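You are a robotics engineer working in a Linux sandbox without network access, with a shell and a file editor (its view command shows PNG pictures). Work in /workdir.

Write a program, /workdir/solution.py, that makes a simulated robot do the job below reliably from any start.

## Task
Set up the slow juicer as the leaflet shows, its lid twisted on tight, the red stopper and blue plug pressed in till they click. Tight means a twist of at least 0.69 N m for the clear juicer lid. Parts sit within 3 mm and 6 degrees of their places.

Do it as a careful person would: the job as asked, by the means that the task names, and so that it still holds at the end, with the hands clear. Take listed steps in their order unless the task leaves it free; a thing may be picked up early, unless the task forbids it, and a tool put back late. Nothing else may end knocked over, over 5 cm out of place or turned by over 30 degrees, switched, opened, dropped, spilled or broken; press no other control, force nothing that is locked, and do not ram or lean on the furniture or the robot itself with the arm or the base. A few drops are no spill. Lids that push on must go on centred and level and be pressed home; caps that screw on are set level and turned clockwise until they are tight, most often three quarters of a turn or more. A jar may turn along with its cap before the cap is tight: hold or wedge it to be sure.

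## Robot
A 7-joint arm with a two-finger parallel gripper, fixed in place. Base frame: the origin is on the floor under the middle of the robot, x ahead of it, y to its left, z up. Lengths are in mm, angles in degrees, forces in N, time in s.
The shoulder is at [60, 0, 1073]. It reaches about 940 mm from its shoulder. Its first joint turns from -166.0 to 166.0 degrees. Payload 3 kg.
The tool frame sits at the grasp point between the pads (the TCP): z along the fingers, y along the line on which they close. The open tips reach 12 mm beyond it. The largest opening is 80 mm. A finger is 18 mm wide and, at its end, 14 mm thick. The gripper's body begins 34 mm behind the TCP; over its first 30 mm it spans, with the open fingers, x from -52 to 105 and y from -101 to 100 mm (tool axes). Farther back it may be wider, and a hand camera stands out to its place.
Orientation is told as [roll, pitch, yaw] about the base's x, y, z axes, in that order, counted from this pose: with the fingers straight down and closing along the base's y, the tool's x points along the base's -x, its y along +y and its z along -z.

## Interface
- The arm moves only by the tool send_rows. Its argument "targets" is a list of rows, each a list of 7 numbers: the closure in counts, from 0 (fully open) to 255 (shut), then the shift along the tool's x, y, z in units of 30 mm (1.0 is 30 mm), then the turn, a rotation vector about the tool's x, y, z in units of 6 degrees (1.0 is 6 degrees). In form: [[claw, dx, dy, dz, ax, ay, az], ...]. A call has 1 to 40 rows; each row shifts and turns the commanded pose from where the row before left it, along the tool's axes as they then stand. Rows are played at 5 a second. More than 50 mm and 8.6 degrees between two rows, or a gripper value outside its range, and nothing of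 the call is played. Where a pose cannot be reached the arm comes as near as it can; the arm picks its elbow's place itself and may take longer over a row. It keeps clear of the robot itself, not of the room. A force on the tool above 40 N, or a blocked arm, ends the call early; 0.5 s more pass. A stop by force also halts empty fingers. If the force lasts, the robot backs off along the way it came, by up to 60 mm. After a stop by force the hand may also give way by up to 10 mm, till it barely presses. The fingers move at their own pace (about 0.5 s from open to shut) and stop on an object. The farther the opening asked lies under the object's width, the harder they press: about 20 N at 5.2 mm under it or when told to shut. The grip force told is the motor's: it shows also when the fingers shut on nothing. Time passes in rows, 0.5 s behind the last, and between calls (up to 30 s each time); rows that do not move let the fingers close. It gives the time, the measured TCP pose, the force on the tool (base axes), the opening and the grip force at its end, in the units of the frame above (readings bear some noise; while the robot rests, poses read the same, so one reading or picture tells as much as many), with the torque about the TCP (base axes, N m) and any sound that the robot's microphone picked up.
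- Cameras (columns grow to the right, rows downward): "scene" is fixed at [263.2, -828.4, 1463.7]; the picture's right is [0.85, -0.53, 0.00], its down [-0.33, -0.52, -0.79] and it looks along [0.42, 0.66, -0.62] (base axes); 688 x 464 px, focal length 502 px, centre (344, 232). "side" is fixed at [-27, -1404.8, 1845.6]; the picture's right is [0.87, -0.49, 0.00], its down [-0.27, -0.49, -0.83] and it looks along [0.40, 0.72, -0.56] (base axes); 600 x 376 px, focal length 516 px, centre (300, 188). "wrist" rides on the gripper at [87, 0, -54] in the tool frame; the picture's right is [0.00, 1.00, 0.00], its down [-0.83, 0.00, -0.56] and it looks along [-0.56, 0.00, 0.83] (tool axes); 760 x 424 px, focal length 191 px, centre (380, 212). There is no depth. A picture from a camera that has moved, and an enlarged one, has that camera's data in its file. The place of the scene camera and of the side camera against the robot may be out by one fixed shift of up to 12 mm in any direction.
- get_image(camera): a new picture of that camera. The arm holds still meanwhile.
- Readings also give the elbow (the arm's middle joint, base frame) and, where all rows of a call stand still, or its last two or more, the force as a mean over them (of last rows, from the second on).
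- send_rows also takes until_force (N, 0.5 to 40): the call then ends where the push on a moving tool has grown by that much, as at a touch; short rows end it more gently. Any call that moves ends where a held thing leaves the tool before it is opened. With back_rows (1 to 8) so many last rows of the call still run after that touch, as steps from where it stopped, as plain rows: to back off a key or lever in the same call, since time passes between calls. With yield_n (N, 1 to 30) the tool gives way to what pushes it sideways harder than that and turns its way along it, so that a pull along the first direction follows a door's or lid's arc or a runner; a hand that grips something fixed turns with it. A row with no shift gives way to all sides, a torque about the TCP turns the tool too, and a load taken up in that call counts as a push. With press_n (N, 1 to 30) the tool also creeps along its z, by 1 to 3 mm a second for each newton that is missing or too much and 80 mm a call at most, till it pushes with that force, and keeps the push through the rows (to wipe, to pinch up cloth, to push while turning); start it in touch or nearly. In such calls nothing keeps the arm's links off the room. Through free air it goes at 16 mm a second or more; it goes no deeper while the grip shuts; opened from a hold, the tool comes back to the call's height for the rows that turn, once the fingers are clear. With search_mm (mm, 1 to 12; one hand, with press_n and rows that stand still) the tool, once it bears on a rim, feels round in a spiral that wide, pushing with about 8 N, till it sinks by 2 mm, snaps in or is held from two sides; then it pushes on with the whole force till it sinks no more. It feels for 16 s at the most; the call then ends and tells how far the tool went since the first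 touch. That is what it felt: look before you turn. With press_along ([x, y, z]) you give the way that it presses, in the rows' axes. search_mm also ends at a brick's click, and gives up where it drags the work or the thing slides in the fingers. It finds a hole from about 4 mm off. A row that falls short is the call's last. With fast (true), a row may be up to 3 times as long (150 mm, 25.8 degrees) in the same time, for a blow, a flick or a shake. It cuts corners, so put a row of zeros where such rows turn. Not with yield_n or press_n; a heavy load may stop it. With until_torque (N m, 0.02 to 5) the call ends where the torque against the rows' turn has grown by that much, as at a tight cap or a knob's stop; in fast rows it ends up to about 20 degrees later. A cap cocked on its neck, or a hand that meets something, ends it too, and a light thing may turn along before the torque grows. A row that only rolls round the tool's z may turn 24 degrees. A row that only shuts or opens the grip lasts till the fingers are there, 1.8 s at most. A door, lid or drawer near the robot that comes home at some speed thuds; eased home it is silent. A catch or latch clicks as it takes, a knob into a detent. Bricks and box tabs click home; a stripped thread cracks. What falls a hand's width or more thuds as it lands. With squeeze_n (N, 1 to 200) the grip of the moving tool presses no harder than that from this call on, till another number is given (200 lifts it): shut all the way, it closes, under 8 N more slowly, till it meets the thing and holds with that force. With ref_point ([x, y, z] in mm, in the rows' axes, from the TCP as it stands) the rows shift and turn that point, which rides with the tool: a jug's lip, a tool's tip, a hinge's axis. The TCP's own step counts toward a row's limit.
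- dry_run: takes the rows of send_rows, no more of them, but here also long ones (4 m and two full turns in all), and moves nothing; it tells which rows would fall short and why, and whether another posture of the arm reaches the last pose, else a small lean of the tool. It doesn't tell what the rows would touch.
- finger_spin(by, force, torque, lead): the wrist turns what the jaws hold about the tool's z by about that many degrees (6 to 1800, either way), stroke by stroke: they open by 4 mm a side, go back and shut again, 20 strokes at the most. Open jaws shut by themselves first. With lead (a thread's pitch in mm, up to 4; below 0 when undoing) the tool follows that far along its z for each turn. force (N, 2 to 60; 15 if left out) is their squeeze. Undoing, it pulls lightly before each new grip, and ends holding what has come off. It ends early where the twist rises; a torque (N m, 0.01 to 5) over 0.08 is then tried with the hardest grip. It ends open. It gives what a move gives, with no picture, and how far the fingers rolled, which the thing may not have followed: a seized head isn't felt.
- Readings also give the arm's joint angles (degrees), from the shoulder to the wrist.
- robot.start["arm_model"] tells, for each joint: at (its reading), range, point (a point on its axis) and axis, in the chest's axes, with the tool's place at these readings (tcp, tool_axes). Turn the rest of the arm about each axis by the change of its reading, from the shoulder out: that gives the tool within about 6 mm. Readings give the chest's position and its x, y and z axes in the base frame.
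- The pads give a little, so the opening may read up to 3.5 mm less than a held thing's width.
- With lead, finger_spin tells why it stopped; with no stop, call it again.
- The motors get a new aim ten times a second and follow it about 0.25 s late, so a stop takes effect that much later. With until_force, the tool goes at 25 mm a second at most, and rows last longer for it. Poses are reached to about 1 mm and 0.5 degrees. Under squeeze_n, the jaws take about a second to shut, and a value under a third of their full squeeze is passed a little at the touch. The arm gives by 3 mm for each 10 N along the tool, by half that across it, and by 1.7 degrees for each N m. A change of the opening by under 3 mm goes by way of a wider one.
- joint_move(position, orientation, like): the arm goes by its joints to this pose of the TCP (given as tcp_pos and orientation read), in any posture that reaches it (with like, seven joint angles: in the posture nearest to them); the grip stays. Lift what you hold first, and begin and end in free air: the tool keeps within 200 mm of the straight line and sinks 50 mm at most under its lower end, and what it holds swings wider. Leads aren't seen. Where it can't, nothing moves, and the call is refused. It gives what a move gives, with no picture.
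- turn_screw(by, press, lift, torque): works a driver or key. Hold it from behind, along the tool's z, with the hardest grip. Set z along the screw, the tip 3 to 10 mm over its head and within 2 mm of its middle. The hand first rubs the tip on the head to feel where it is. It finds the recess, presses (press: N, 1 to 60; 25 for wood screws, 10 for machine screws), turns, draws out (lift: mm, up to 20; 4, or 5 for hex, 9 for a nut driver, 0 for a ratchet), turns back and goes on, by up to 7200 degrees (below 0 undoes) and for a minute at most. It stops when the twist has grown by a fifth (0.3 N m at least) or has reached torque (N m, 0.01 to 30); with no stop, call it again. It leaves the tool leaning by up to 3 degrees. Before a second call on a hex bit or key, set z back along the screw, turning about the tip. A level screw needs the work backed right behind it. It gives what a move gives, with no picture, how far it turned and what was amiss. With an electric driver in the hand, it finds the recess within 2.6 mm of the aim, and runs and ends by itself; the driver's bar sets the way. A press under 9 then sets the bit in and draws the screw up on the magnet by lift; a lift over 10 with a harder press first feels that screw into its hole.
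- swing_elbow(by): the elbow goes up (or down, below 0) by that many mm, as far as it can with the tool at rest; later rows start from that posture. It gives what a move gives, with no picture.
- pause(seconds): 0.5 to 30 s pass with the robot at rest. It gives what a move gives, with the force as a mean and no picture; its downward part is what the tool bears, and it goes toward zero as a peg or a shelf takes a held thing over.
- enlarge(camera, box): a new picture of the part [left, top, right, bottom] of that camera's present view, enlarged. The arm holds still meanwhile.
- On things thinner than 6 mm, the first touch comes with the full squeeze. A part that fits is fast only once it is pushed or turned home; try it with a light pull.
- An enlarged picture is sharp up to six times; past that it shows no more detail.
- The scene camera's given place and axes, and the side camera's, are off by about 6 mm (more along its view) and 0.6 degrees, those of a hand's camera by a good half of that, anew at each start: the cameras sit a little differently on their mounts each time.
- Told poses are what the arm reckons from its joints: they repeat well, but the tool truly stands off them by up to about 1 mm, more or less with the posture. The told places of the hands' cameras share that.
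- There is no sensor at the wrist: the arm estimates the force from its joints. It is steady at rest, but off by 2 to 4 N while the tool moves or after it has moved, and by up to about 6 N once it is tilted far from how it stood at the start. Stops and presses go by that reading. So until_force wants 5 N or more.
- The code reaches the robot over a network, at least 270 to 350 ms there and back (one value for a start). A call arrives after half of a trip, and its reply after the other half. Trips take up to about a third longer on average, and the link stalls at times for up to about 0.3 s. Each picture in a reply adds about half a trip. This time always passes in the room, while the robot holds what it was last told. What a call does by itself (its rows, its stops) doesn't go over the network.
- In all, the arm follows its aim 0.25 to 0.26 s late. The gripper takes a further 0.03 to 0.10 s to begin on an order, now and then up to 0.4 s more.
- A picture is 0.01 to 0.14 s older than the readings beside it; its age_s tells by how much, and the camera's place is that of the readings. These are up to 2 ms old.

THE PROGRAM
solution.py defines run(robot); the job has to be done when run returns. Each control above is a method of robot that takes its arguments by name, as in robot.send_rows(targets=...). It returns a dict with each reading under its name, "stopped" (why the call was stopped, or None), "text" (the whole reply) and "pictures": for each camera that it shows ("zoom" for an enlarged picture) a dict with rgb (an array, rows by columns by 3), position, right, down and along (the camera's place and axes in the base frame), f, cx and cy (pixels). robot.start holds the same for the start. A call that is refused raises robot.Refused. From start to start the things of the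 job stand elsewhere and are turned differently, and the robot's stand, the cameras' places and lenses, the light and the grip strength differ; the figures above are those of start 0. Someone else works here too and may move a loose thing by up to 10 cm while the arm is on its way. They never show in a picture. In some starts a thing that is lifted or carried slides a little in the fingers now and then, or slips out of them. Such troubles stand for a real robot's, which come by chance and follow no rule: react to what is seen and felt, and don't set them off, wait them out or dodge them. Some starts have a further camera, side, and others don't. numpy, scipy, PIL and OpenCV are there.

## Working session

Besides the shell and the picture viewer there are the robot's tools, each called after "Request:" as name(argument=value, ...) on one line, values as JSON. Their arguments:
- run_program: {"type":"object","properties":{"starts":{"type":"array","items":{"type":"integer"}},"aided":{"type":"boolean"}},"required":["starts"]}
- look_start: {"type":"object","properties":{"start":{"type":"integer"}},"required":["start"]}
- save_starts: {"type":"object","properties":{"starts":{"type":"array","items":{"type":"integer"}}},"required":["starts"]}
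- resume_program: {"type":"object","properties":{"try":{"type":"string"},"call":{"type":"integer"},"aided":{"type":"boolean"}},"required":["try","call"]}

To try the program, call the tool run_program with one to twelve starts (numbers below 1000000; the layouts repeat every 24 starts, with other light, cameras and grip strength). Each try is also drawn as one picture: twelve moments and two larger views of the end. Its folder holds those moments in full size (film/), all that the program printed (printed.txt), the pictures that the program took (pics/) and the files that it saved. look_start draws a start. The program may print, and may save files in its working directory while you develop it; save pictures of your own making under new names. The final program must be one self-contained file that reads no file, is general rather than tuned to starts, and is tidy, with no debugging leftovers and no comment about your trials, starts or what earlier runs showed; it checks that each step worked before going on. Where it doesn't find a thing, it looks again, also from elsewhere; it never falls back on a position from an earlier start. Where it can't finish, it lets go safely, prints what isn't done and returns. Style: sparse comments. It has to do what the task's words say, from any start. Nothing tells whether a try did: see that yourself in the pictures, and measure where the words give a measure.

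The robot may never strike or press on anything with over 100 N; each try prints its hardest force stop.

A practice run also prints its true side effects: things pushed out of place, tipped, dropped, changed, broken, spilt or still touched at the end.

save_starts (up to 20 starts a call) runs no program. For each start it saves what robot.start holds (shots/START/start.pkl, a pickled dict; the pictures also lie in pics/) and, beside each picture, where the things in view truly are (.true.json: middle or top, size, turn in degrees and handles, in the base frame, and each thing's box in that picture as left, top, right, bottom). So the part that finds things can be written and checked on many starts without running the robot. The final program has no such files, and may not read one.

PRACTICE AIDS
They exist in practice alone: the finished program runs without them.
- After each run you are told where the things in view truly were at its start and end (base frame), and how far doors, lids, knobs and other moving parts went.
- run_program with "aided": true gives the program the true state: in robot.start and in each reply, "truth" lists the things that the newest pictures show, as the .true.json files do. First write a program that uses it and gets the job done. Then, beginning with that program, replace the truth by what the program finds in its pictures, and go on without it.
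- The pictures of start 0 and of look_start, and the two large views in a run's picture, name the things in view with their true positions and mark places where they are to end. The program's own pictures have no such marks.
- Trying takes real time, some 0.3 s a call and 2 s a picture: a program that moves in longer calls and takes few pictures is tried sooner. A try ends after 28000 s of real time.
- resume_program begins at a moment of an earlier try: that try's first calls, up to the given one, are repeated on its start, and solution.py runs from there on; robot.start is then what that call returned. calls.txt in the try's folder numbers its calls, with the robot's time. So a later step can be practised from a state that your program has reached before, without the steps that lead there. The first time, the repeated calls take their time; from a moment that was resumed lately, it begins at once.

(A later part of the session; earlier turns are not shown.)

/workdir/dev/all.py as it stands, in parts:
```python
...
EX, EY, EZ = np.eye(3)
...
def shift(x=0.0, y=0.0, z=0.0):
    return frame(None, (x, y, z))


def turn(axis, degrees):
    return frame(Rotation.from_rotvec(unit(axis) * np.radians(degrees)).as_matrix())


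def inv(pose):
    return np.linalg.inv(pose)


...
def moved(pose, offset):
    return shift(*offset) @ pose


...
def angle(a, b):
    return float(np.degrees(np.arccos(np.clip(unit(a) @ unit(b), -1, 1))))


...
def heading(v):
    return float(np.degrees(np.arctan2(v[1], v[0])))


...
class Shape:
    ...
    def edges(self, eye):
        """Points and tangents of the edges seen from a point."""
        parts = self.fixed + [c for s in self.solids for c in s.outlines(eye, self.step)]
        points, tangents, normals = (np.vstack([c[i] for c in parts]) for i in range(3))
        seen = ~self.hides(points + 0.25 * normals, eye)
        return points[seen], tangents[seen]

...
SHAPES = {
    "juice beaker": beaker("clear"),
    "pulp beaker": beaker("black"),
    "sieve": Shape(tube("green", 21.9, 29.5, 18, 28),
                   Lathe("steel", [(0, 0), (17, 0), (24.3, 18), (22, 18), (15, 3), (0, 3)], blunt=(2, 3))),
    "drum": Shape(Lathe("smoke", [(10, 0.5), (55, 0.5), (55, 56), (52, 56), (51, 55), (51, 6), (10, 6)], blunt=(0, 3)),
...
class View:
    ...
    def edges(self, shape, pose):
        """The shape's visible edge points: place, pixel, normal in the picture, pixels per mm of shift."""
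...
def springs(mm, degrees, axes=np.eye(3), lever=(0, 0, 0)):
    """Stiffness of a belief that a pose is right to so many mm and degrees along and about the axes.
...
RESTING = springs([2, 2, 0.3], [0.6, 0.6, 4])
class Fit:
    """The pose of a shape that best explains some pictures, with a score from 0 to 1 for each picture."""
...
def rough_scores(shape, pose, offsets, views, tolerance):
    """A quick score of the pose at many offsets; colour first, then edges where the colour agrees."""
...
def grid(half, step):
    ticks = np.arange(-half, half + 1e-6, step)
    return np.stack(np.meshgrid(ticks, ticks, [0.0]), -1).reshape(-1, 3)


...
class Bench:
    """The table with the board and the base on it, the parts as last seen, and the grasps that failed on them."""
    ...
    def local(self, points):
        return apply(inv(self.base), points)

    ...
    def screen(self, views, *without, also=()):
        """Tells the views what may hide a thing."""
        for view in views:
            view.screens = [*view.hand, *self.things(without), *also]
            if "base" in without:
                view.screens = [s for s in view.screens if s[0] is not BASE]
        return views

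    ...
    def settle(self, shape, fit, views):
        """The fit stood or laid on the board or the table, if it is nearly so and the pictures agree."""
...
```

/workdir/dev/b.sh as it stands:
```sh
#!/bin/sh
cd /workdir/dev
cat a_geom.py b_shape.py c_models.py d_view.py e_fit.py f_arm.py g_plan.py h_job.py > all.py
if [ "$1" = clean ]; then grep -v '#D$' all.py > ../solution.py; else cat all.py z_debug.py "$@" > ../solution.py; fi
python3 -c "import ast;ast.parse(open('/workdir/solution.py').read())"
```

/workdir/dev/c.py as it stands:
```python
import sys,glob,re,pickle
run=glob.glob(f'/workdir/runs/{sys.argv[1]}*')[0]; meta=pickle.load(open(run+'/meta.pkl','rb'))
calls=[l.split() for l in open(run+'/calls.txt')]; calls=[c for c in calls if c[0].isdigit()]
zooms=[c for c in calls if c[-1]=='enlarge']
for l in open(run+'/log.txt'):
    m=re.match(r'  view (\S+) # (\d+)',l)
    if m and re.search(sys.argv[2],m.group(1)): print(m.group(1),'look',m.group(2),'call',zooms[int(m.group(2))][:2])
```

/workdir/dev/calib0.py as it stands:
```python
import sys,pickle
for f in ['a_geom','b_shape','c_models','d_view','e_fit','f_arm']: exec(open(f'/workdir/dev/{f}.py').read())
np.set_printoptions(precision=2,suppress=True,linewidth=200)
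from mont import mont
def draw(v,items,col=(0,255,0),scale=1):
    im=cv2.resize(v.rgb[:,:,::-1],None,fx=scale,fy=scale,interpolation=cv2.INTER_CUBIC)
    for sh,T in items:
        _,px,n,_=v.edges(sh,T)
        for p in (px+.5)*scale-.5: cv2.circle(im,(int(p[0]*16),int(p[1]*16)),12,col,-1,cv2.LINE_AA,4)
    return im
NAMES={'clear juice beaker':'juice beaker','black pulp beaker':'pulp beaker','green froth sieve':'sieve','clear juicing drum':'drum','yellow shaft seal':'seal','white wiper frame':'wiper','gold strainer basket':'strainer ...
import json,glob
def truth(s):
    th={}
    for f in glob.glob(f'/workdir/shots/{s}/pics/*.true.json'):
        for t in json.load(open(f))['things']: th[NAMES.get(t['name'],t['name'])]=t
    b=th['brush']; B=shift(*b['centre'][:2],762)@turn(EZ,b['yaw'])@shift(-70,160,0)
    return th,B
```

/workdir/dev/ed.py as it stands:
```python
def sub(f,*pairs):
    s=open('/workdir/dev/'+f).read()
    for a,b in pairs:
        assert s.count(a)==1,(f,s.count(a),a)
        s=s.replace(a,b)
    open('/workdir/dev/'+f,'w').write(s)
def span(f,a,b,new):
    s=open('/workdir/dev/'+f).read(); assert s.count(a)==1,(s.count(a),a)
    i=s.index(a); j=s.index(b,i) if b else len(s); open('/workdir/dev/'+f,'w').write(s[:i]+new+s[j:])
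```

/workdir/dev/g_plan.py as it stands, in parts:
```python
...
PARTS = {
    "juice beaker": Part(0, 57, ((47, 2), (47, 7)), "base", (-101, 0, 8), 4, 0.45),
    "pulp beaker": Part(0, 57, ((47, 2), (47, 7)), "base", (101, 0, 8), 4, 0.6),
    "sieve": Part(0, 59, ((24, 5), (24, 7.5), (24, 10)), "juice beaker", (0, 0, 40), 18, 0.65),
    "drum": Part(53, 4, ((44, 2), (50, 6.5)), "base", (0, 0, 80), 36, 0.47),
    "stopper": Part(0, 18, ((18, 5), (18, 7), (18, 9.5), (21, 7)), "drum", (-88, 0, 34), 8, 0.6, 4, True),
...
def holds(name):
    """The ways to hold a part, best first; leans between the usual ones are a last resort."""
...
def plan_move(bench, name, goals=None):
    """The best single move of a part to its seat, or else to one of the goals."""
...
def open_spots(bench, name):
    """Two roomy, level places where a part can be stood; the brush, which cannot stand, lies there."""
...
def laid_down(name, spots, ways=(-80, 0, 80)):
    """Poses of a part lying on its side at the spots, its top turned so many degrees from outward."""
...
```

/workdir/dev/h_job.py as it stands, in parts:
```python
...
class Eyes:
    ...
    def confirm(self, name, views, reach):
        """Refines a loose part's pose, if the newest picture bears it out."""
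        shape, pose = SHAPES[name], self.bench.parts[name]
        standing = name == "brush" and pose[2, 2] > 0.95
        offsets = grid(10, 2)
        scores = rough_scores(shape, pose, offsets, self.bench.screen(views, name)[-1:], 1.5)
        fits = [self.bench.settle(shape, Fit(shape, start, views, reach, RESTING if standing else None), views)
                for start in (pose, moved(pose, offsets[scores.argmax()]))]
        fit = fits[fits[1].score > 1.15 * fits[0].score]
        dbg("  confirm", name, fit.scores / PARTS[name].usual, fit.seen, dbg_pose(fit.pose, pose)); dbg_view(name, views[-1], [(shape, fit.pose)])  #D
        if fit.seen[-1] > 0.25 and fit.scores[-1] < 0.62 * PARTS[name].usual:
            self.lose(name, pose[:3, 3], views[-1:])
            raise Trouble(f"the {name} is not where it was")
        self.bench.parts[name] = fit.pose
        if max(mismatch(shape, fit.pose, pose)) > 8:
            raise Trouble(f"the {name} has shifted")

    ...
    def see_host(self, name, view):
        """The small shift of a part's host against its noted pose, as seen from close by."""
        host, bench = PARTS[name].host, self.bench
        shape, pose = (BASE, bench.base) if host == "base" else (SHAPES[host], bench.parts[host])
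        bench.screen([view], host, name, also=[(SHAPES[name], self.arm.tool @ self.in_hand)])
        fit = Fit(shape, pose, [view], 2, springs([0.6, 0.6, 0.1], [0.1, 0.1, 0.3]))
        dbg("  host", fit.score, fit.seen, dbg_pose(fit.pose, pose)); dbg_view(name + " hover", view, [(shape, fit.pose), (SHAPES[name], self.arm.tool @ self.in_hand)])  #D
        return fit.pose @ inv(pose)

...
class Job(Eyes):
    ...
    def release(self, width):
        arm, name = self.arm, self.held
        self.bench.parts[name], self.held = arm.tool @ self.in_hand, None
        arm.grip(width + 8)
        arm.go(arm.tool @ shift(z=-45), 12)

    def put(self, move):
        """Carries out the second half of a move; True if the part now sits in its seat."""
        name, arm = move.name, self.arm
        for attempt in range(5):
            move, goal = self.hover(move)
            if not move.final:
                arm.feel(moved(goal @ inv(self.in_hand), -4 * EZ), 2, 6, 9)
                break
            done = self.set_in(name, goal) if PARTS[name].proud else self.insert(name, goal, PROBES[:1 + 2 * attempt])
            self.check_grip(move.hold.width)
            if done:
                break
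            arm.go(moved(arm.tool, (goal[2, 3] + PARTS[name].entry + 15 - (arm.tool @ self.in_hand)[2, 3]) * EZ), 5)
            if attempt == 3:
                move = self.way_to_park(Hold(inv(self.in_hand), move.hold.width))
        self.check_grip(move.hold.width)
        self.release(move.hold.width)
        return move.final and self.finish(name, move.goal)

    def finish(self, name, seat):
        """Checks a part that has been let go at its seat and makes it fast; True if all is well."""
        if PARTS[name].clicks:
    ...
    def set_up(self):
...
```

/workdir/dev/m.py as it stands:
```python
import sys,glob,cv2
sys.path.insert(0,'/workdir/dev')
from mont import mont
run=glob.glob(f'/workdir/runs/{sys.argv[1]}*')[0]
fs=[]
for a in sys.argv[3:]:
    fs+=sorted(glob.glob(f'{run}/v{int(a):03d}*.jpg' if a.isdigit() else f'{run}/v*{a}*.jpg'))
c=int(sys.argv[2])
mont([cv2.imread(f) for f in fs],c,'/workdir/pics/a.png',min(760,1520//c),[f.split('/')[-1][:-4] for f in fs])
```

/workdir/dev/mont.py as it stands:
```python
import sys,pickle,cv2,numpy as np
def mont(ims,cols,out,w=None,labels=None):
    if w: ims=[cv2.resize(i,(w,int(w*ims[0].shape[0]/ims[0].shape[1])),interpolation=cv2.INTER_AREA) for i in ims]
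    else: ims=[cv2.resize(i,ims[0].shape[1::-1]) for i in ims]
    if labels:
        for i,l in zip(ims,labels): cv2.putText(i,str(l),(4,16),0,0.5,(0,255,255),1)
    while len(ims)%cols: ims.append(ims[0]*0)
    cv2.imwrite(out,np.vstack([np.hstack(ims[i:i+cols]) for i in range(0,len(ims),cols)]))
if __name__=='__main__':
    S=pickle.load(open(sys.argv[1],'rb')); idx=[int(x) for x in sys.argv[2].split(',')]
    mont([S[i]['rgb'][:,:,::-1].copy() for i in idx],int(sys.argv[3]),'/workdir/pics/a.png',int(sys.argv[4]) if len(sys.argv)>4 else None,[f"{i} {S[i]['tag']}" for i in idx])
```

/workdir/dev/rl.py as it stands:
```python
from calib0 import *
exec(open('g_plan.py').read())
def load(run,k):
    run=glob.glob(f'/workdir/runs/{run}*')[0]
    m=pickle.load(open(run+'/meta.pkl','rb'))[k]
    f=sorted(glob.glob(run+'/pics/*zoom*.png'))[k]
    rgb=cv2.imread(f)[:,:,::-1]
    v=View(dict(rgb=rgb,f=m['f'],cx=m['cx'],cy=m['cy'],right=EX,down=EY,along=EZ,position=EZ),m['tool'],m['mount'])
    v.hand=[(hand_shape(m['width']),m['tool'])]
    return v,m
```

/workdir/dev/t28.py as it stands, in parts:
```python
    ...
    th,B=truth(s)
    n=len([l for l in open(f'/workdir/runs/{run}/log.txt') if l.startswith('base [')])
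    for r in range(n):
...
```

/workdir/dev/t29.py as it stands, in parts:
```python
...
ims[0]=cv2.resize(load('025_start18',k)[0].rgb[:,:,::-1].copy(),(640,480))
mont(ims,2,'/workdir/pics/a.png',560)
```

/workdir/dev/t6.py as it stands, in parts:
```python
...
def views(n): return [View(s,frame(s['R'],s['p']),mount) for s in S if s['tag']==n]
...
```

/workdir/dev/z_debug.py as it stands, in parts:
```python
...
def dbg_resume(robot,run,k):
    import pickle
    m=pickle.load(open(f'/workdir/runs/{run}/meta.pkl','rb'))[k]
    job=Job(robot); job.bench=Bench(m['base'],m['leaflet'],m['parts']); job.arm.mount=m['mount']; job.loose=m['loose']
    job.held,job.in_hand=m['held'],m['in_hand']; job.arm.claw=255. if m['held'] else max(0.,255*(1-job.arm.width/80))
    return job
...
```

```bash
cd /workdir/dev; PYTHONPATH=. python3 /tmp/e.py && grep -n "LID_TORQUES =" h_job.py; cat > t35.py <<'EOF'
from rl import *
import re,os
out=[]
for run in sorted(glob.glob('/workdir/runs/033*')+glob.glob('/workdir/runs/028*')):
    for l in open(run+'/log.txt'):
        m=re.match(r'  view v\d+_(stopper|plug)_hover # (\d+)',l)
        if not m: continue
        name=m.group(1); v,me=load(os.path.basename(run),int(m.group(2)))
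        b=Bench(me['base'],me['leaflet'],me['parts']); b.screen([v],'drum',name,also=[(SHAPES[name],me['tool']@me['in_hand'])])
        D=b.parts['drum']; sh=SHAPES['drum']
        f=Fit(sh,D,[v],5,springs([0.6,0.6,0.1],[0.1,0.1,3]))
        q=inv(D)@f.pose
        print(os.path.basename(run),name,m.group(2),'yaw0 %.1f'%heading((inv(b.base)@D)[:3,0]),'fit %.1f'%heading(q[:3,0]),q[:3,3],'%.2f'%f.score,f.seen,len(v.edges(sh,D)[0]))
        if len(out)<16 and ('35' in run or '24' in run or '25' in run or '26' in run): out.append(draw(v,[(sh,f.pose)]))
mont(out,3,'/workdir/pics/a.png',500)
EOF
python3 t35.py
```

```text
028_start0 stopper 37 yaw0 0.5 fit -0.0 [ 0.15 -0.08 -0.  ] 0.28 [0.07] 40
028_start0 plug 43 yaw0 0.3 fit 0.2 [-0.16  0.68  0.01] 0.31 [0.11] 36
028_start1 stopper 32 yaw0 -0.3 fit -0.2 [-0.43 -0.    0.01] 0.14 [0.03] 25
028_start1 plug 38 yaw0 -0.3 fit 0.5 [-0.43  0.29  0.02] 0.46 [0.67] 180
028_start18 stopper 37 yaw0 0.5 fit -0.4 [ 0.37  0.17 -0.01] 0.17 [0.06] 42
028_start18 plug 45 yaw0 1.0 fit -2.7 [-0.14  0.55 -0.  ] 0.42 [0.91] 173
028_start18 plug 51 yaw0 1.0 fit -1.5 [0.19 1.19 0.  ] 0.51 [0.26] 70
033_start24 stopper 37 yaw0 -0.2 fit -0.5 [ 0.35  0.01 -0.  ] 0.14 [0.03] 25
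033_start24 plug 43 yaw0 -0.5 fit -0.0 [ 0.06 -0.18 -0.  ] 0.33 [0.13] 35
033_start25 stopper 32 yaw0 0.1 fit 0.7 [-0.31 -0.02  0.01] 0.14 [0.03] 25
033_start25 plug 38 yaw0 -0.3 fit -0.0 [ 0.08  0.93 -0.  ] 0.48 [0.69] 174
033_start26 stopper 32 yaw0 -0.4 fit -0.2 [ 0.16  0.01 -0.  ] 0.08 [0.01] 25
033_start26 plug 39 yaw0 -0.8 fit 0.1 [-0.09  0.09  0.01] 0.43 [0.2] 78
033_start27 stopper 36 yaw0 -0.3 fit -0.8 [0.05 0.02 0.  ] 0.07 [0.01] 25
033_start27 plug 51 yaw0 -1.0 fit 0.0 [ 0.06 -0.07  0.01] 0.37 [0.4] 86
033_start28 stopper 32 yaw0 0.0 fit 0.1 [-0.1 -0.   0. ] 0.14 [0.03] 20
033_start28 plug 38 yaw0 -0.3 fit 0.2 [0.33 0.14 0.  ] 0.26 [0.2] 51
033_start29 stopper 32 yaw0 -0.1 fit -0.1 [-0.15 -0.06  0.01] 0.20 [0.04] 30
033_start29 plug 38 yaw0 -0.1 fit 0.1 [-0.18  1.19  0.01] 0.44 [0.29] 56
033_start30 stopper 37 yaw0 -0.1 fit -0.1 [-0.48 -0.44  0.  ] 0.46 [0.34] 136
033_start30 plug 47 yaw0 -0.7 fit 0.1 [0.11 1.07 0.01] 0.48 [0.26] 69
033_start31 stopper 32 yaw0 -0.2 fit -0.2 [-0.    0.01  0.  ] 0.13 [0.03] 25
033_start31 plug 38 yaw0 -0.8 fit 0.1 [-0.07  0.49  0.01] 0.48 [0.39] 138
033_start32 stopper 36 yaw0 0.0 fit -0.0 [ 0.19 -0.26  0.01] 0.34 [0.23] 96
033_start32 plug 42 yaw0 -0.6 fit -0.4 [ 0.19  0.78 -0.  ] 0.49 [0.3] 79
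033_start33 stopper 37 yaw0 -0.1 fit 0.1 [ 0.08 -0.    0.  ] 0.14 [0.03] 26
033_start33 plug 43 yaw0 -0.3 fit 1.1 [-0.49  0.17 -0.  ] 0.21 [0.07] 29
033_start34 stopper 32 yaw0 -0.0 fit -0.4 [0.05 0.14 0.  ] 0.22 [0.06] 42
033_start34 plug 38 yaw0 -0.7 fit -0.1 [0.06 0.44 0.01] 0.38 [0.27] 63
033_start35 stopper 54 yaw0 1.5 fit -2.8 [-0.02  0.2   0.01] 0.31 [0.07] 50
033_start35 stopper 65 yaw0 1.5 fit -2.7 [-0.17  0.08  0.  ] 0.14 [0.03] 24
033_start35 stopper 71 yaw0 -1.0 fit -0.4 [-0.    0.01  0.  ] 0.15 [0.03] 30
033_start35 stopper 78 yaw0 -1.8 fit -0.3 [-0.04  0.01  0.  ] 0.13 [0.03] 30Traceback (most recent call last):
  File "/tmp/e.py", line 2, in <module>
    sub('h_job.py',
    ~~~^^^^^^^^^^^^
    ('LID_TRAVEL, LID_TORQUES = 2.3, (0.85,) * 3 + (0.72,) * 5','LID_TRAVEL, LID_TORQUES = 2.3, (0.92, 0.85, 0.8) + (0.72,) * 5'),
    ^^^^^^^^^^^^^^^^^^^^^^^^^^^^^^^^^^^^^^^^^^^^^^^^^^^^^^^^^^^^^^^^^^^^^^^^^^^^^^^^^^^^^^^^^^^^^^^^^^^^^^^^^^^^^^^^^^^^^^^^^^^^^^
    ...<18 lines>...
            return seated
            ^^^^^^^^^^^^^
    '''))
    ^^^^^
  File "/workdir/dev/ed.py", line 4, in sub
    assert s.count(a)==1,(f,s.count(a),a)
           ^^^^^^^^^^^^^
AssertionError: ('h_job.py', 0, 'LID_TRAVEL, LID_TORQUES = 2.3, (0.85,) * 3 + (0.72,) * 5')
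```

```bash
cd /workdir/dev; grep -n "LID_TORQUES =\|squeeze_n" h_job.py; grep -n "0, 19, -41" g_plan.py
```

```text
5:LID_TRAVEL, LID_TORQUES = 2.3, (0.92, 0.85, 0.8) + (0.72,) * 5
487:            arm.grip(0, squeeze_n=28)
496:            arm.grip(66, squeeze_n=200)
43:                     [(-54, 0, -100), (0, 19, -41)], [(-48, 0, -290), (48, 48, -130)]], float)
```

View /workdir/pics/a.png

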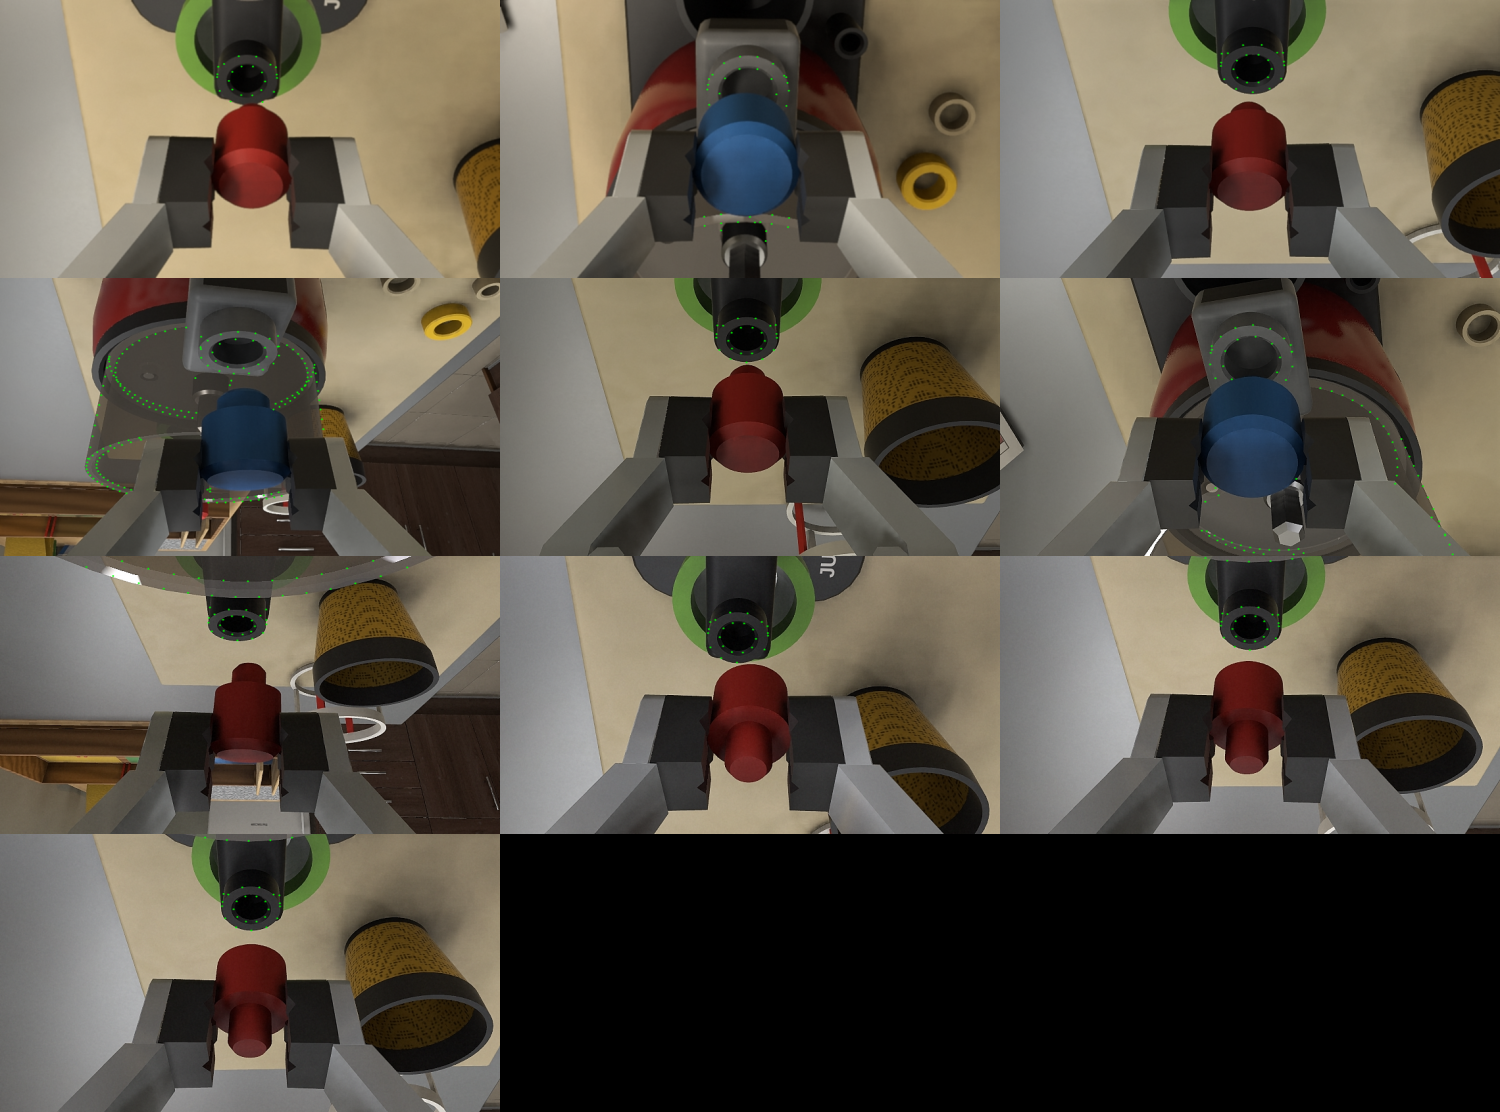

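```bash
cd /workdir/dev; python3 c.py 033_start35 stopper | tail -30; python3 s.py 033_start35 -v 330 520 | grep -v "travel err" | head -80
```

```text
v021_stopper look 30 call ['95', '305.8']
v022_stopper look 31 call ['97', '310.6']
v023_stopper look 33 call ['105', '344.1']
v024_stopper look 34 call ['107', '349.0']
v025_stopper look 36 call ['115', '382.7']
v026_stopper look 37 call ['117', '387.6']
v027_stopper look 39 call ['125', '421.0']
v028_stopper look 40 call ['127', '425.8']
v029_stopper look 42 call ['135', '461.7']
v030_stopper look 43 call ['137', '466.4']
v031_stopper look 45 call ['145', '499.4']
v032_stopper look 46 call ['147', '504.4']
v035_stopper look 52 call ['171', '591.0']
v036_stopper look 53 call ['173', '596.0']
v037_stopper_hover look 54 call ['179', '608.0']
v038_stopper_seated look 55 call ['184', '616.3']
v039_stopper_again look 56 call ['186', '621.2']
v040_stopper look 60 call ['194', '643.8']
v042_stopper look 63 call ['201', '664.1']
v043_stopper look 64 call ['203', '669.3']
v044_stopper_hover look 65 call ['209', '679.6']
v045_stopper_seated look 66 call ['214', '687.3']
v047_stopper look 69 call ['230', '724.8']
v048_stopper look 70 call ['232', '728.0']
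v049_stopper_hover look 71 call ['238', '736.3']
v050_stopper_seated look 72 call ['243', '744.2']
v053_stopper look 76 call ['261', '783.3']
v054_stopper look 77 call ['263', '786.6']
v055_stopper_hover look 78 call ['269', '795.2']
v056_stopper_seated look 79 call ['274', '802.7']
confirm stopper [1.5] [1.] d=[-0.1 0.2 -0. ] tilt=0.1 yaw=0.0
view v023_stopper # 33
confirm stopper [1.5 1.4] [1. 1.] d=[ 0.2 -0.1 0. ] tilt=0.0 yaw=-0.0
view v024_stopper # 34
TROUBLE the hand met something on its way t 354.1
MOVE stopper True 27.03 15.0 36 t 359.0
confirm stopper [1.5] [1.] d=[-0. -0.1 -0. ] tilt=0.0 yaw=-0.0
view v025_stopper # 36
confirm stopper [1.5 1.4] [1. 1.] d=[-0. -0.1 -0. ] tilt=0.0 yaw=-0.0
view v026_stopper # 37
TROUBLE the hand met something on its way t 392.9
MOVE stopper True 31.0 15.0 36 t 397.9
confirm stopper [1.5] [1.] d=[-0. 0.2 0. ] tilt=0.0 yaw=0.0
view v027_stopper # 39
confirm stopper [1.5 1.4] [1. 1.] d=[ 0.1 -0.1 -0. ] tilt=0.0 yaw=0.0
view v028_stopper # 40
TROUBLE the hand met something on its way t 431.0
MOVE stopper True 35.04 15.0 36 t 436.0
confirm stopper [1.5] [1.] d=[-0. 0.5 0. ] tilt=0.0 yaw=0.0
view v029_stopper # 42
confirm stopper [1.5 1.4] [1. 1.] d=[ 0.1 -0.3 -0. ] tilt=0.0 yaw=0.0
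view v030_stopper # 43
TROUBLE the hand met something on its way t 471.8
MOVE stopper True 39.06 15.0 36 t 476.8
confirm stopper [1.5] [1.] d=[-0. -0.4 -0. ] tilt=0.1 yaw=-0.0
view v031_stopper # 45
confirm stopper [1.5 1.4] [1. 1.] d=[-0. 0.1 0.1] tilt=0.0 yaw=-0.0
view v032_stopper # 46
TROUBLE the hand met something on its way t 509.5
MOVE brush False 42.48 45.0 30 t 514.5
```

```bash
cd /workdir/dev; python3 s.py 033_start35 -v 600 760 | grep -v "travel err" | head -60; python3 m.py 033_start35 3 38 39 40 42 43 45
```

```text
in hand 0.63 0.63 [1.] tool [0.4 0.4 0.5] d=[-0.4 -0.1 -0.6] tilt=1.5 yaw=0.0
host 0.19 [0.1] d=[-0.1 0.3 0. ] tilt=0.0 yaw=-0.1
view v037_stopper_hover # 54
set in d=[0.8 0.8 6.7] tilt=0.0 yaw=0.1
seated stopper 0.0 [0.9] d=[ 1.2 -1.2 -1.1] tilt=0.5 yaw=-0.0
view v038_stopper_seated # 55
seated again stopper [0. 0.] d=[ 1.9 -1.2 -1.5] tilt=2.7 yaw=0.0
view v039_stopper_again # 56
locate stopper [None, 0.32, 0.0, 0.47] d=[-119.4 154.8 -12. ] tilt=0.1 yaw=89.8
MOVE stopper True 2.89 10.0 36 t 635.0
confirm stopper [1.1] [1.] d=[-2.5 4.8 -8.7] tilt=18.1 yaw=0.9
view v040_stopper # 60
TROUBLE the stopper has shifted t 643.4
locate stopper [0.23, 0.51, 0.0] d=[-118.9 158.9 -16.3] tilt=4.5 yaw=-0.2
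view v041_review # 61
MOVE stopper True 3.14 10.0 36 t 655.1
confirm stopper [1.1] [1.] d=[-1.9 1.8 4.2] tilt=4.7 yaw=-0.1
view v042_stopper # 63
confirm stopper [1.2 1.2] [1. 1.] d=[-0.7 -0.8 -6. ] tilt=0.2 yaw=-0.0
view v043_stopper # 64
grasp err d=[-0.8 0.3 -0.1] tilt=0.4 yaw=-0.5
in hand 0.51 0.45 [1.] tool [-0.1 -0.1 -0.9] d=[-0.2 -0.1 0.9] tilt=0.5 yaw=-0.0
host 0.03 [0.] d=[-0.1 0.3 0. ] tilt=0.0 yaw=-0.1
view v044_stopper_hover # 65
set in d=[0.2 0.2 3.9] tilt=0.3 yaw=-0.4
seated stopper 1.1 [1.] d=[-1.2 0.3 -1.9] tilt=0.1 yaw=-0.0
view v045_stopper_seated # 66
click 17 3.7 [-0.1 -1.1 3.5]
click 24 3.4 [-1.8 0.4 4.5]
click 30 3.4 [-1.9 0.8 6. ]
seated drum 1.41 [1.] d=[-0.6 -0.6 -0.6] tilt=0.1 yaw=-1.0
view v046_drum_seated # 67
MOVE stopper True 1.49 0.0 36 t 719.5
confirm stopper [1.2] [1.] d=[2.7 1.6 2.4] tilt=0.3 yaw=-0.0
view v047_stopper # 69
confirm stopper [1.2 1.1] [1. 1.] d=[ 0. -0. 0.1] tilt=0.2 yaw=-0.0
view v048_stopper # 70
grasp err d=[ 0. -0.6 0.3] tilt=0.1 yaw=-0.2
in hand 0.53 0.53 [1.] tool [-0.4 -0.3 0.8] d=[-0.4 0.3 -0.8] tilt=0.3 yaw=0.0
host 0.15 [0.] d=[-0. 0.3 0. ] tilt=0.0 yaw=-0.1
view v049_stopper_hover # 71
set in d=[ 0.9 -0.3 3.8] tilt=0.3 yaw=-0.3
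seated stopper 1.05 [1.] d=[ 1.6 0.2 -0.6] tilt=0.2 yaw=-0.0
view v050_stopper_seated # 72
click 17 5.1 [-0.1 -0.5 4.2]
```

View /workdir/pics/a.png

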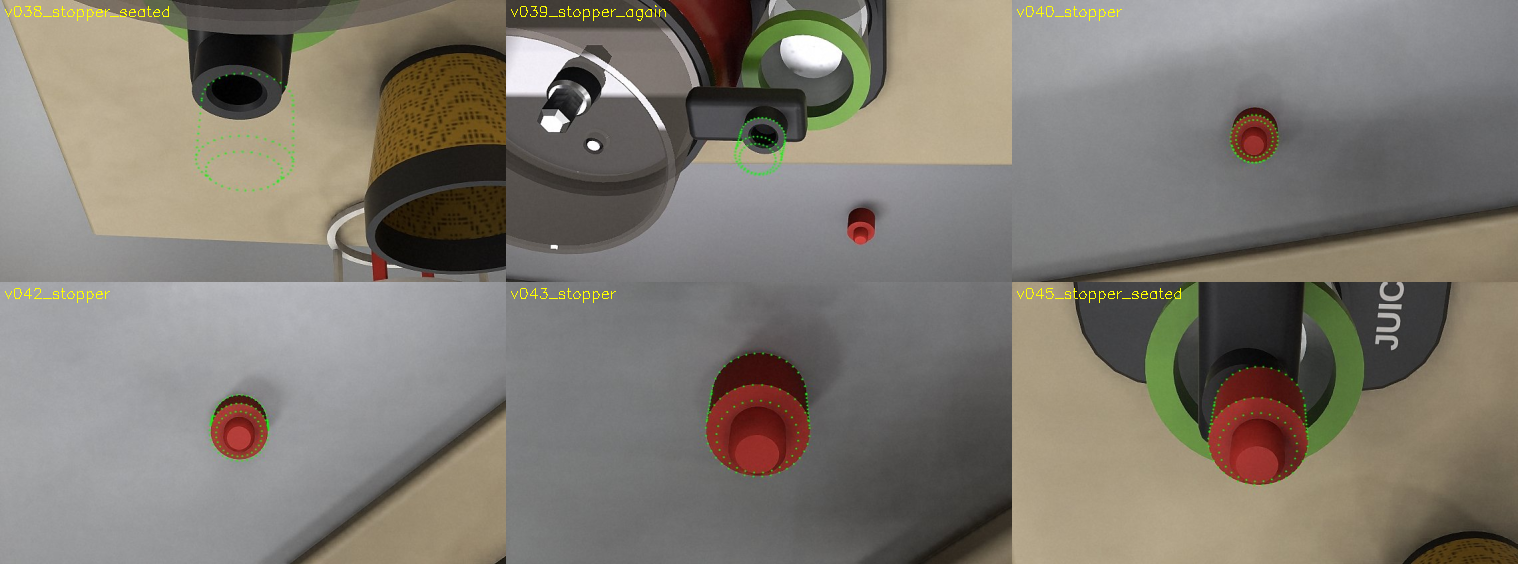

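```bash
cd /workdir/dev; cat > t36.py <<'EOF'
from rl import *
import re,os
for run in sorted(glob.glob('/workdir/runs/033*')+glob.glob('/workdir/runs/028*')+glob.glob('/workdir/runs/025*')):
    o=[]
    for l in open(run+'/log.txt'):
        m=re.match(r'  view v\d+_(stopper|plug) # (\d+)',l)
        if not m: continue
        name=m.group(1); v,me=load(os.path.basename(run),int(m.group(2)))
        b=Bench(me['base'],me['leaflet'],me['parts']); views=b.screen([v],name); shape=SHAPES[name]; pose=b.parts[name]
        offsets=grid(10,2); starts=[pose]
        for stance in (pose,pose@shift(z=shape.height)@turn(EX,180)):
            starts.append(moved(stance,offsets[rough_scores(shape,stance,offsets,views,1.5).argmax()]))
        fits=[b.settle(shape,Fit(shape,s,views,4),views) for s in starts]
        o.append(f"{name[0]}{m.group(2)}:"+'/'.join('%.0f'%(100*f.score) for f in fits))
    print(os.path.basename(run),' '.join(o))
EOF
python3 t36.py
```

```text
025_start14 s30:82/82/64 s31:83/83/64 p36:85/85/62 p37:85/85/67
025_start16 s30:82/82/50 s31:81/81/66 p36:77/77/64 p37:73/73/57
025_start17 s39:85/85/67 s40:84/84/65 p45:84/84/63 p46:81/81/61
025_start18 s30:84/84/65 s31:85/85/69
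025_start19 s32:75/75/66 s33:76/76/64 p38:84/84/54 p39:83/83/63
025_start4 s42:80/80/57 s43:78/78/64 p48:80/80/60 p49:75/75/65
028_start0 s35:83/83/64 s36:82/82/68 p41:79/79/44 p42:79/79/53
028_start1 s30:80/80/66 s31:75/75/64 p36:75/75/63 p37:77/77/54
028_start18 p10:74/74/42 p11:77/77/52 s35:76/76/67 s36:80/80/64 p43:72/72/30 p44:83/83/35 p49:74/74/61 p50:81/81/59
033_start24 s35:81/81/57 s36:84/84/68 p41:77/77/55 p42:81/81/62
033_start25 s30:84/84/66 s31:81/81/66 p36:81/81/62 p37:80/80/56
033_start26 s30:85/85/66 s31:85/85/66 p37:85/85/62 p38:79/79/67
033_start27 s34:84/84/66 s35:85/85/66 p40:85/85/55 p41:84/84/67 p45:73/73/30 p46:80/80/46 p49:74/74/49 p50:81/81/60
033_start28 s30:81/81/47 s31:82/82/65 p36:81/81/54 p37:81/81/64
033_start29 s30:82/82/66 s31:76/76/63 p36:82/82/63 p37:75/75/59
033_start30 s35:85/85/66 s36:84/84/69 p45:85/85/63 p46:84/84/61
033_start31 s30:84/84/66 s31:85/85/65 p36:77/77/65 p37:74/74/61
033_start32 p10:80/80/44 p11:81/81/42 s34:81/81/62 s35:81/81/66 p40:78/78/61 p41:84/84/59
033_start33 s30:72/72/66 s31:75/75/61 s35:82/82/66 s36:79/79/64 p41:82/82/53 p42:78/78/63
033_start34 s30:77/77/66 s31:74/74/51 p36:79/79/61 p37:70/70/58
033_start35 s30:80/80/65 s31:78/78/62 s33:80/80/65 s34:78/78/62 s36:81/81/65 s37:77/77/61 s39:81/81/65 s40:78/78/60 s42:82/82/67 s43:78/78/62 s45:81/81/67 s46:77/77/62 s52:80/80/62 s53:77/77/60 s60:32/58/84 s63:59/58/85 s64:68/68/84 s69:66/66/82 s70:63/63/82 s76:65/65/82 s77:61/61/82
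```

```bash
cd /workdir/dev; cat > /tmp/e.py <<'EOF'
from ed import *
sub('h_job.py',
('''        offsets = grid(10, 2)
        scores = rough_scores(shape, pose, offsets, self.bench.screen(views, name)[-1:], 1.5)
        fits = [self.bench.settle(shape, Fit(shape, start, views, reach, RESTING if standing else None), views)
                for start in (pose, moved(pose, offsets[scores.argmax()]))]
        fit = fits[fits[1].score > 1.15 * fits[0].score]
''','''        offsets, starts, views = grid(10, 2), [pose], self.bench.screen(views, name)
        for stance in (pose, pose @ shift(z=shape.height) @ turn(EX, 180))[:1 + PARTS[name].clicks]:
            starts.append(moved(stance, offsets[rough_scores(shape, stance, offsets, views[-1:], 1.5).argmax()]))
        fits = [self.bench.settle(shape, Fit(shape, start, views, reach, RESTING if standing else None), views)
                for start in starts]
        fit = max(fits, key=lambda f: f.score * (1.13 if f is fits[0] else 1))
'''),
('''        """Refines a loose part's pose, if the newest picture bears it out."""''',
 '''        """Refines a loose part's pose, if the newest picture bears it out; a stopper may stand on its head."""'''),
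('''        fit = Fit(shape, pose, [view], 2, springs([0.6, 0.6, 0.1], [0.1, 0.1, 0.3]))
''','''        reach, play = (5, 3) if PARTS[name].clicks else (2, 0.3)
        fit = Fit(shape, pose, [view], reach, springs([0.6, 0.6, 0.1], [0.1, 0.1, play]))
'''),
('''        self.release(move.hold.width)
        return move.final and self.finish(name, move.goal)
''','''        self.release(move.hold.width)
        if move.final and PARTS[name].clicks:
            self.bench.parts["drum"] = goal @ inv(move.goal) @ self.bench.parts["drum"]
        return move.final and self.finish(name, goal if PARTS[name].clicks else move.goal)
'''))
EOF
PYTHONPATH=. python3 /tmp/e.py; cat > x1.py <<'EOF'
def run(robot):
    job=dbg_resume(robot,'033_start35',59)
    job.bench.parts['stopper']=job.bench.base@shift(-119.4,154.8,-12)
    job.learn_bench=lambda:[]; job.survey0=job.survey
    job.find_all=lambda v:None
    first=[1]
    def survey():
        if first: first.pop(); return []
        return job.survey0()
    job.survey=survey
    job.set_up()
    print(job.lid_tight)
EOF
./b.sh x1.py; sed -n 185,197p /workdir/runs/033_start35/calls.txt
```

```text
185 620.9 s send_rows
186 621.2 s enlarge
187 623.2 s send_rows
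188 623.6 s enlarge
189 625.9 s send_rows
190 626.2 s enlarge
191 635.0 s send_rows
192 635.4 s enlarge
193 643.4 s send_rows
194 643.8 s enlarge
195 646.3 s send_rows
196 652.5 s send_rows
197 652.9 s enlarge
```

Request:
resume_program(try="033_start35", call=192)

```text
start 35: the program crashed; ended at 838 s after 62 calls; force stops 0; side effects: none; picture: runs/036_start35/film.png
truly, at the start (base frame, mm): clear juice beaker middle [495.0, 41.0, 791.0], turned 142.0 degrees; black pulp beaker middle [557.0, -530.0, 779.0], turned -93.0 degrees; green froth sieve middle [500.0, -292.0, 776.0], turned -74.0 degrees; clear juicing drum middle [816.0, 255.0, 789.0], turned 42.0 degrees; yellow shaft seal middle [461.0, -63.0, 764.0], turned -102.0 degrees; white wiper frame middle [597.0, 318.0, 794.0], turned 32.0 degrees; gold strainer basket middle [604.0, 168.0, 800.0], turned -81.0 degrees; brown auger middle [595.0, -342.0, 805.0], turned 124.0 degrees; red hopper middle [675.0, -483.0, 783.0], turned 85.0 degrees; black pusher middle [771.0, -487.0, 801.0], turned -167.0 degrees; orange cleaning brush middle [538.0, -140.0, 818.0], turned -90.0 degrees; clear juicer lid middle [728.0, -298.0, 810.0], turned -90.0 degrees; red spout stopper middle [606.0, -94.0, 774.0], turned 173.0 degrees; blue pulp plug middle [478.0, -223.0, 774.0], turned -71.0 degrees
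truly, at the end (base frame, mm): clear juice beaker middle [699.0, 32.0, 799.0], turned -158.0 degrees; black pulp beaker middle [699.0, -172.0, 799.0], turned -103.0 degrees; green froth sieve middle [699.0, 32.0, 824.0], turned 105.0 degrees; clear juicing drum middle [698.0, -68.0, 870.0], turned -91.0 degrees; yellow shaft seal middle [461.0, -63.0, 764.0], turned -102.0 degrees; white wiper frame middle [597.0, 318.0, 794.0], turned 32.0 degrees; gold strainer basket middle [604.0, 168.0, 800.0], turned -81.0 degrees; brown auger middle [595.0, -342.0, 805.0], turned 124.0 degrees; red hopper middle [675.0, -483.0, 783.0], turned 85.0 degrees; black pusher middle [771.0, -487.0, 801.0], turned -167.0 degrees; orange cleaning brush middle [479.0, -571.0, 756.0], turned -56.0 degrees; clear juicer lid middle [728.0, -298.0, 810.0], turned -90.0 degrees; red spout stopper middle [859.0, 51.0, 762.0], turned -154.0 degrees; blue pulp plug middle [478.0, -223.0, 774.0], turned -71.0 degrees; juicer motor base middle [698.0, -70.0, 820.0], turned -90.0 degrees; beige prep board middle [638.0, -70.0, 767.0], turned -90.0 degrees
Traceback (most recent call last):
  File "solution.py", line 1893, in run
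    job.set_up()
    ~~~~~~~~~~^^
  File "solution.py", line 1827, in set_up
    raise Stuck(reason or f"the {name} does not go into its place")
<run_path>.Stuck: the hand cannot get at the stopper
```

```bash
cd /workdir/dev; python3 s.py 036 -v 0 760 | grep -v "travel err" | head -30; cat t33.py
```

```text
MOVE stopper True 2.94 10.0 36 t 636.8
confirm stopper [1.5] [1.] d=[-2.2 4.8 24. ] tilt=179.9 yaw=0.0
view v000_stopper # 1
TROUBLE the stopper has shifted t 645.3
MOVE None False inf None 80 t 654.5
TROUBLE the hand cannot get at the stopper t 654.5
locate stopper [None, 0.53] d=[-118. 160.3 -18.5] tilt=7.6 yaw=-0.2
MOVE stopper True 3.44 10.0 36 t 672.8
confirm stopper [1.5] [1.] d=[-0.1 1.8 30.6] tilt=172.3 yaw=-0.2
view v001_stopper # 6
TROUBLE the stopper has shifted t 680.8
MOVE None False inf None 80 t 689.3
TROUBLE the hand cannot get at the stopper t 689.3
locate stopper [None, 0.47, 0.48] d=[-120.4 153.7 -12. ] tilt=0.0 yaw=-91.3
MOVE stopper True 2.9 10.0 36 t 710.2
confirm stopper [1.5] [1.] d=[-5.8 -1.6 24.1] tilt=179.8 yaw=0.0
view v002_stopper # 11
TROUBLE the stopper has shifted t 719.2
MOVE None False inf None 80 t 728.2
TROUBLE the hand cannot get at the stopper t 728.2
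locate stopper [None, 0.44, 0.52] d=[-119.3 159. -17.4] tilt=3.5 yaw=-89.9
MOVE stopper True 3.34 10.0 36 t 748.9
confirm stopper [1.6] [1.] d=[-2.3 -1.6 29.4] tilt=176.4 yaw=0.0
view v003_stopper # 16
TROUBLE the stopper has shifted t 756.6
from rl import *
import time
np.set_printoptions(precision=1)
M=pickle.load(open(glob.glob(f'/workdir/runs/{sys.argv[1]}*')[0]+'/meta.pkl','rb')); m=M[int(sys.argv[2])]; name=sys.argv[3]
bench=Bench(m['base'],m['leaflet'],m['parts']); B=m['base']
if len(sys.argv)>4: bench.parts[name]=M[int(sys.argv[4])]['parts'][name]
P=bench.parts[name]; q=inv(B)@P; print('B',q[:3,3],'axis',q[:3,2],m['loose'][:2])
room=Room(bench,name); rows=[]
for H in holds(name):
    own,hold=H.cost,H.pose
    picks=P@SPINS@hold; offs=ways_in(picks); path=np.repeat(picks[:,None],5,1); path[...,:3,3]+=offs
    ef=strain(path).max(1); g=room.gaps(path.reshape(-1,4,4),H.width+8,H.width).reshape(36,5,-1).min(1)
    viol=np.maximum(np.array([0.6, 1, 1, 1, 1, 1.5, 1.5, 3, 5])-g,0).sum(1)+20*np.maximum(ef-1,0)+100*(picks[:,2,2]>-0.1)
    k=viol.argmin(); rows.append((viol[k],own,angle(hold[:3,2],-EZ),angle(picks[k,:3,2],-EZ),ef[k],g[k],strain(path)[k],posture(picks[k])[:4],(inv(B)@picks[k])[:3,2]))
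for r in sorted(rows,key=lambda r:r[0])[:6]: print('  viol %.1f own %.1f hold %.0f lean %.0f effort %.2f'%r[:5],r[5],r[6],np.array(r[7]),r[8])
t=time.time(); mv=plan_aside(bench,name,m['loose']); print(mv.cost,mv.name,time.time()-t)
```

```bash
cd /workdir/dev; sed -i 's/\[0.6, 1, 1, 1, 1, 1.5, 1.5, 3, 5\]/[0.6, 1, 1, 1, 1, 1.5, 1.5, 1, 3, 5]/' t33.py; python3 t33.py 036 2 stopper; cat > t37.py <<'EOF'
from rl import *
M=pickle.load(open(glob.glob(f'/workdir/runs/036*')[0]+'/meta.pkl','rb')); m=M[2]
bench=Bench(m['base'],m['leaflet'],m['parts'])
for n in ('stopper','plug'):
    print(n,sorted({(round(angle(h.pose[:3,2],-EZ)),round(h.width)) for h in holds(n)}))
sp=open_spots(bench,'stopper'); print([bench.local(s[:3,3]) for s in sp])
mv=plan_move(bench,'stopper',laid_down('stopper',sp)); print(mv.cost)
print(SHAPES['stopper'].lying)
EOF
python3 t37.py; python3 s.py 033_start27 033_start32 028_start18 | cut -c1-400
```

```text
B [-121.6  159.6   12. ] axis [ 0. -0. -1.] ['stopper', 'plug']
  viol 0.0 own 14.3 hold 170 lean 10 effort 0.95 [ 2.  14.9 22.2 24.9 22.4 19.9 26.  26.  26.  21.6] [0.9 0.9 0.8 0.9 0.8] [713.1  11.1  61.  -83.5] [-0.2  0.  -1. ]
  viol 0.0 own 14.3 hold 170 lean 10 effort 0.95 [ 2.  14.9 22.2 24.9 22.4 26.  26.  26.  26.  21.6] [0.9 0.9 0.8 0.9 0.8] [713.1  11.1  61.   96.5] [-0.2  0.  -1. ]
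  viol 0.0 own 14.3 hold 160 lean 20 effort 0.83 [ 0.6 13.5 19.  20.8 25.1 26.  26.  23.  26.  41.5] [0.8 0.8 0.7 0.7 0.6] [706.7 -23.6  56.8 -89.7] [ 0.3  0.1 -0.9]
  viol 0.7 own 14.3 hold 160 lean 20 effort 1.03 [ 0.6 14.5 18.9 21.6 26.  11.  24.7 26.  26.  45. ] [1.  1.  0.9 1.  0.9] [717.9 -21.9  66.7  97.1] [ 0.3  0.1 -0.9]
  viol 1.0 own 13.6 hold 170 lean 10 effort 0.86 [-0.4 14.4 19.7 24.3 19.6 17.4 26.  26.  26.  15.1] [0.9 0.8 0.7 0.8 0.6] [707.9  11.1  56.4 -73.8] [-0.2  0.1 -1. ]
  viol 1.0 own 13.6 hold 170 lean 10 effort 0.93 [-0.4 14.4 19.7 24.3 19.6 26.  26.  26.  26.  15.1] [0.9 0.9 0.9 0.9 0.9] [707.9  11.1  56.4 106.2] [-0.2  0.1 -1. ]
inf None 6.509223222732544
stopper [(0, 18), (5, 18), (10, 18), (15, 18), (20, 18), (26, 18), (32, 18), (38, 18), (45, 18), (52, 18), (60, 18), (66, 18), (72, 18), (80, 18), (85, 18), (90, 18), (90, 24), (95, 18), (100, 18), (104, 18), (108, 18), (112, 18), (116, 18), (120, 18), (125, 18), (133, 18), (141, 18), (150, 18), (160, 18), (170, 18), (180, 18)]
plug [(0, 24), (5, 24), (10, 24), (15, 24), (20, 24), (26, 24), (32, 24), (38, 24), (45, 24), (52, 24), (60, 24), (66, 24), (72, 24), (80, 24), (85, 24), (90, 24), (95, 24), (100, 24), (104, 24), (108, 24), (112, 24), (116, 24), (120, 24), (125, 24), (133, 24), (141, 24), (150, 24), (160, 24), (170, 24), (180, 24)]
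[array([-500.  , -220.  ,  -12.01]), array([-280.  ,   60.  ,   -0.01])]
inf
90
033_start27 grip 42.9 juice pulp  sieve drum *auger stopp [click 17 snap -0.1] plug !386.7 heard: thud / stopped in row 12: the held thing left the tool; the commanded pose is now t [TROUBLE the plug is not in the fingers t 386.7] [locate plug [None, 0.39, 0.0, 0.51] [ -15.8 -153.3 12.6] t91.4 y-37.5] *plug plug [click 17 1.5] [click 24 snap -0.3] seal seal wiper [in hand 0.38 0.64 [0.9] tool [-0.
033_start32 grip 41.8 *plug juice pulp  sieve drum stopp [click 17 snap 0.3] plug [click 17 snap 0.2] seal wiper strai [down (0, 0) [-0.8 -0.2 9.8] t0.2 y-0.1] [down (0, 0) [-0.2 -0.1 8.6] t0.2 y0.0] [down (2.5, 0) [-3. -0.9 10. ] t0.1 y0.1] [down (-2.5, 0) [ 2.6 0.6 12. ] t0.2 y0.1] auger [down (0, 0) [-0.9 -0.5 14.9] t0.3 y-0.0] [wiggle 36 0.14] lid [twist 0 True 96.6] hoppe pushe brush [tip Fal
028_start18 grip 44.6 *plug juice pulp  sieve [locate plug [0.35] [-507.2 -150.3 -0.3] t90.2 y-153.1] drum stopp [seated again stopper [1.5 1.4] [-1.8 -2.9 -2.7] t0.2 y0.0] [click 17 snap 0.2] [locate plug [0.23, 0.32, 0.47] [-503.9 -152.1 2.2] t96.1 y-135.9] plug [seated again plug [1.5 1.5] [-0.8 -2.1 0.4] t17.2 y2.3] plug [click 17 1.5] [click 24 snap 0.0] seal wiper strai auger [down (0, 0) [ 
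```

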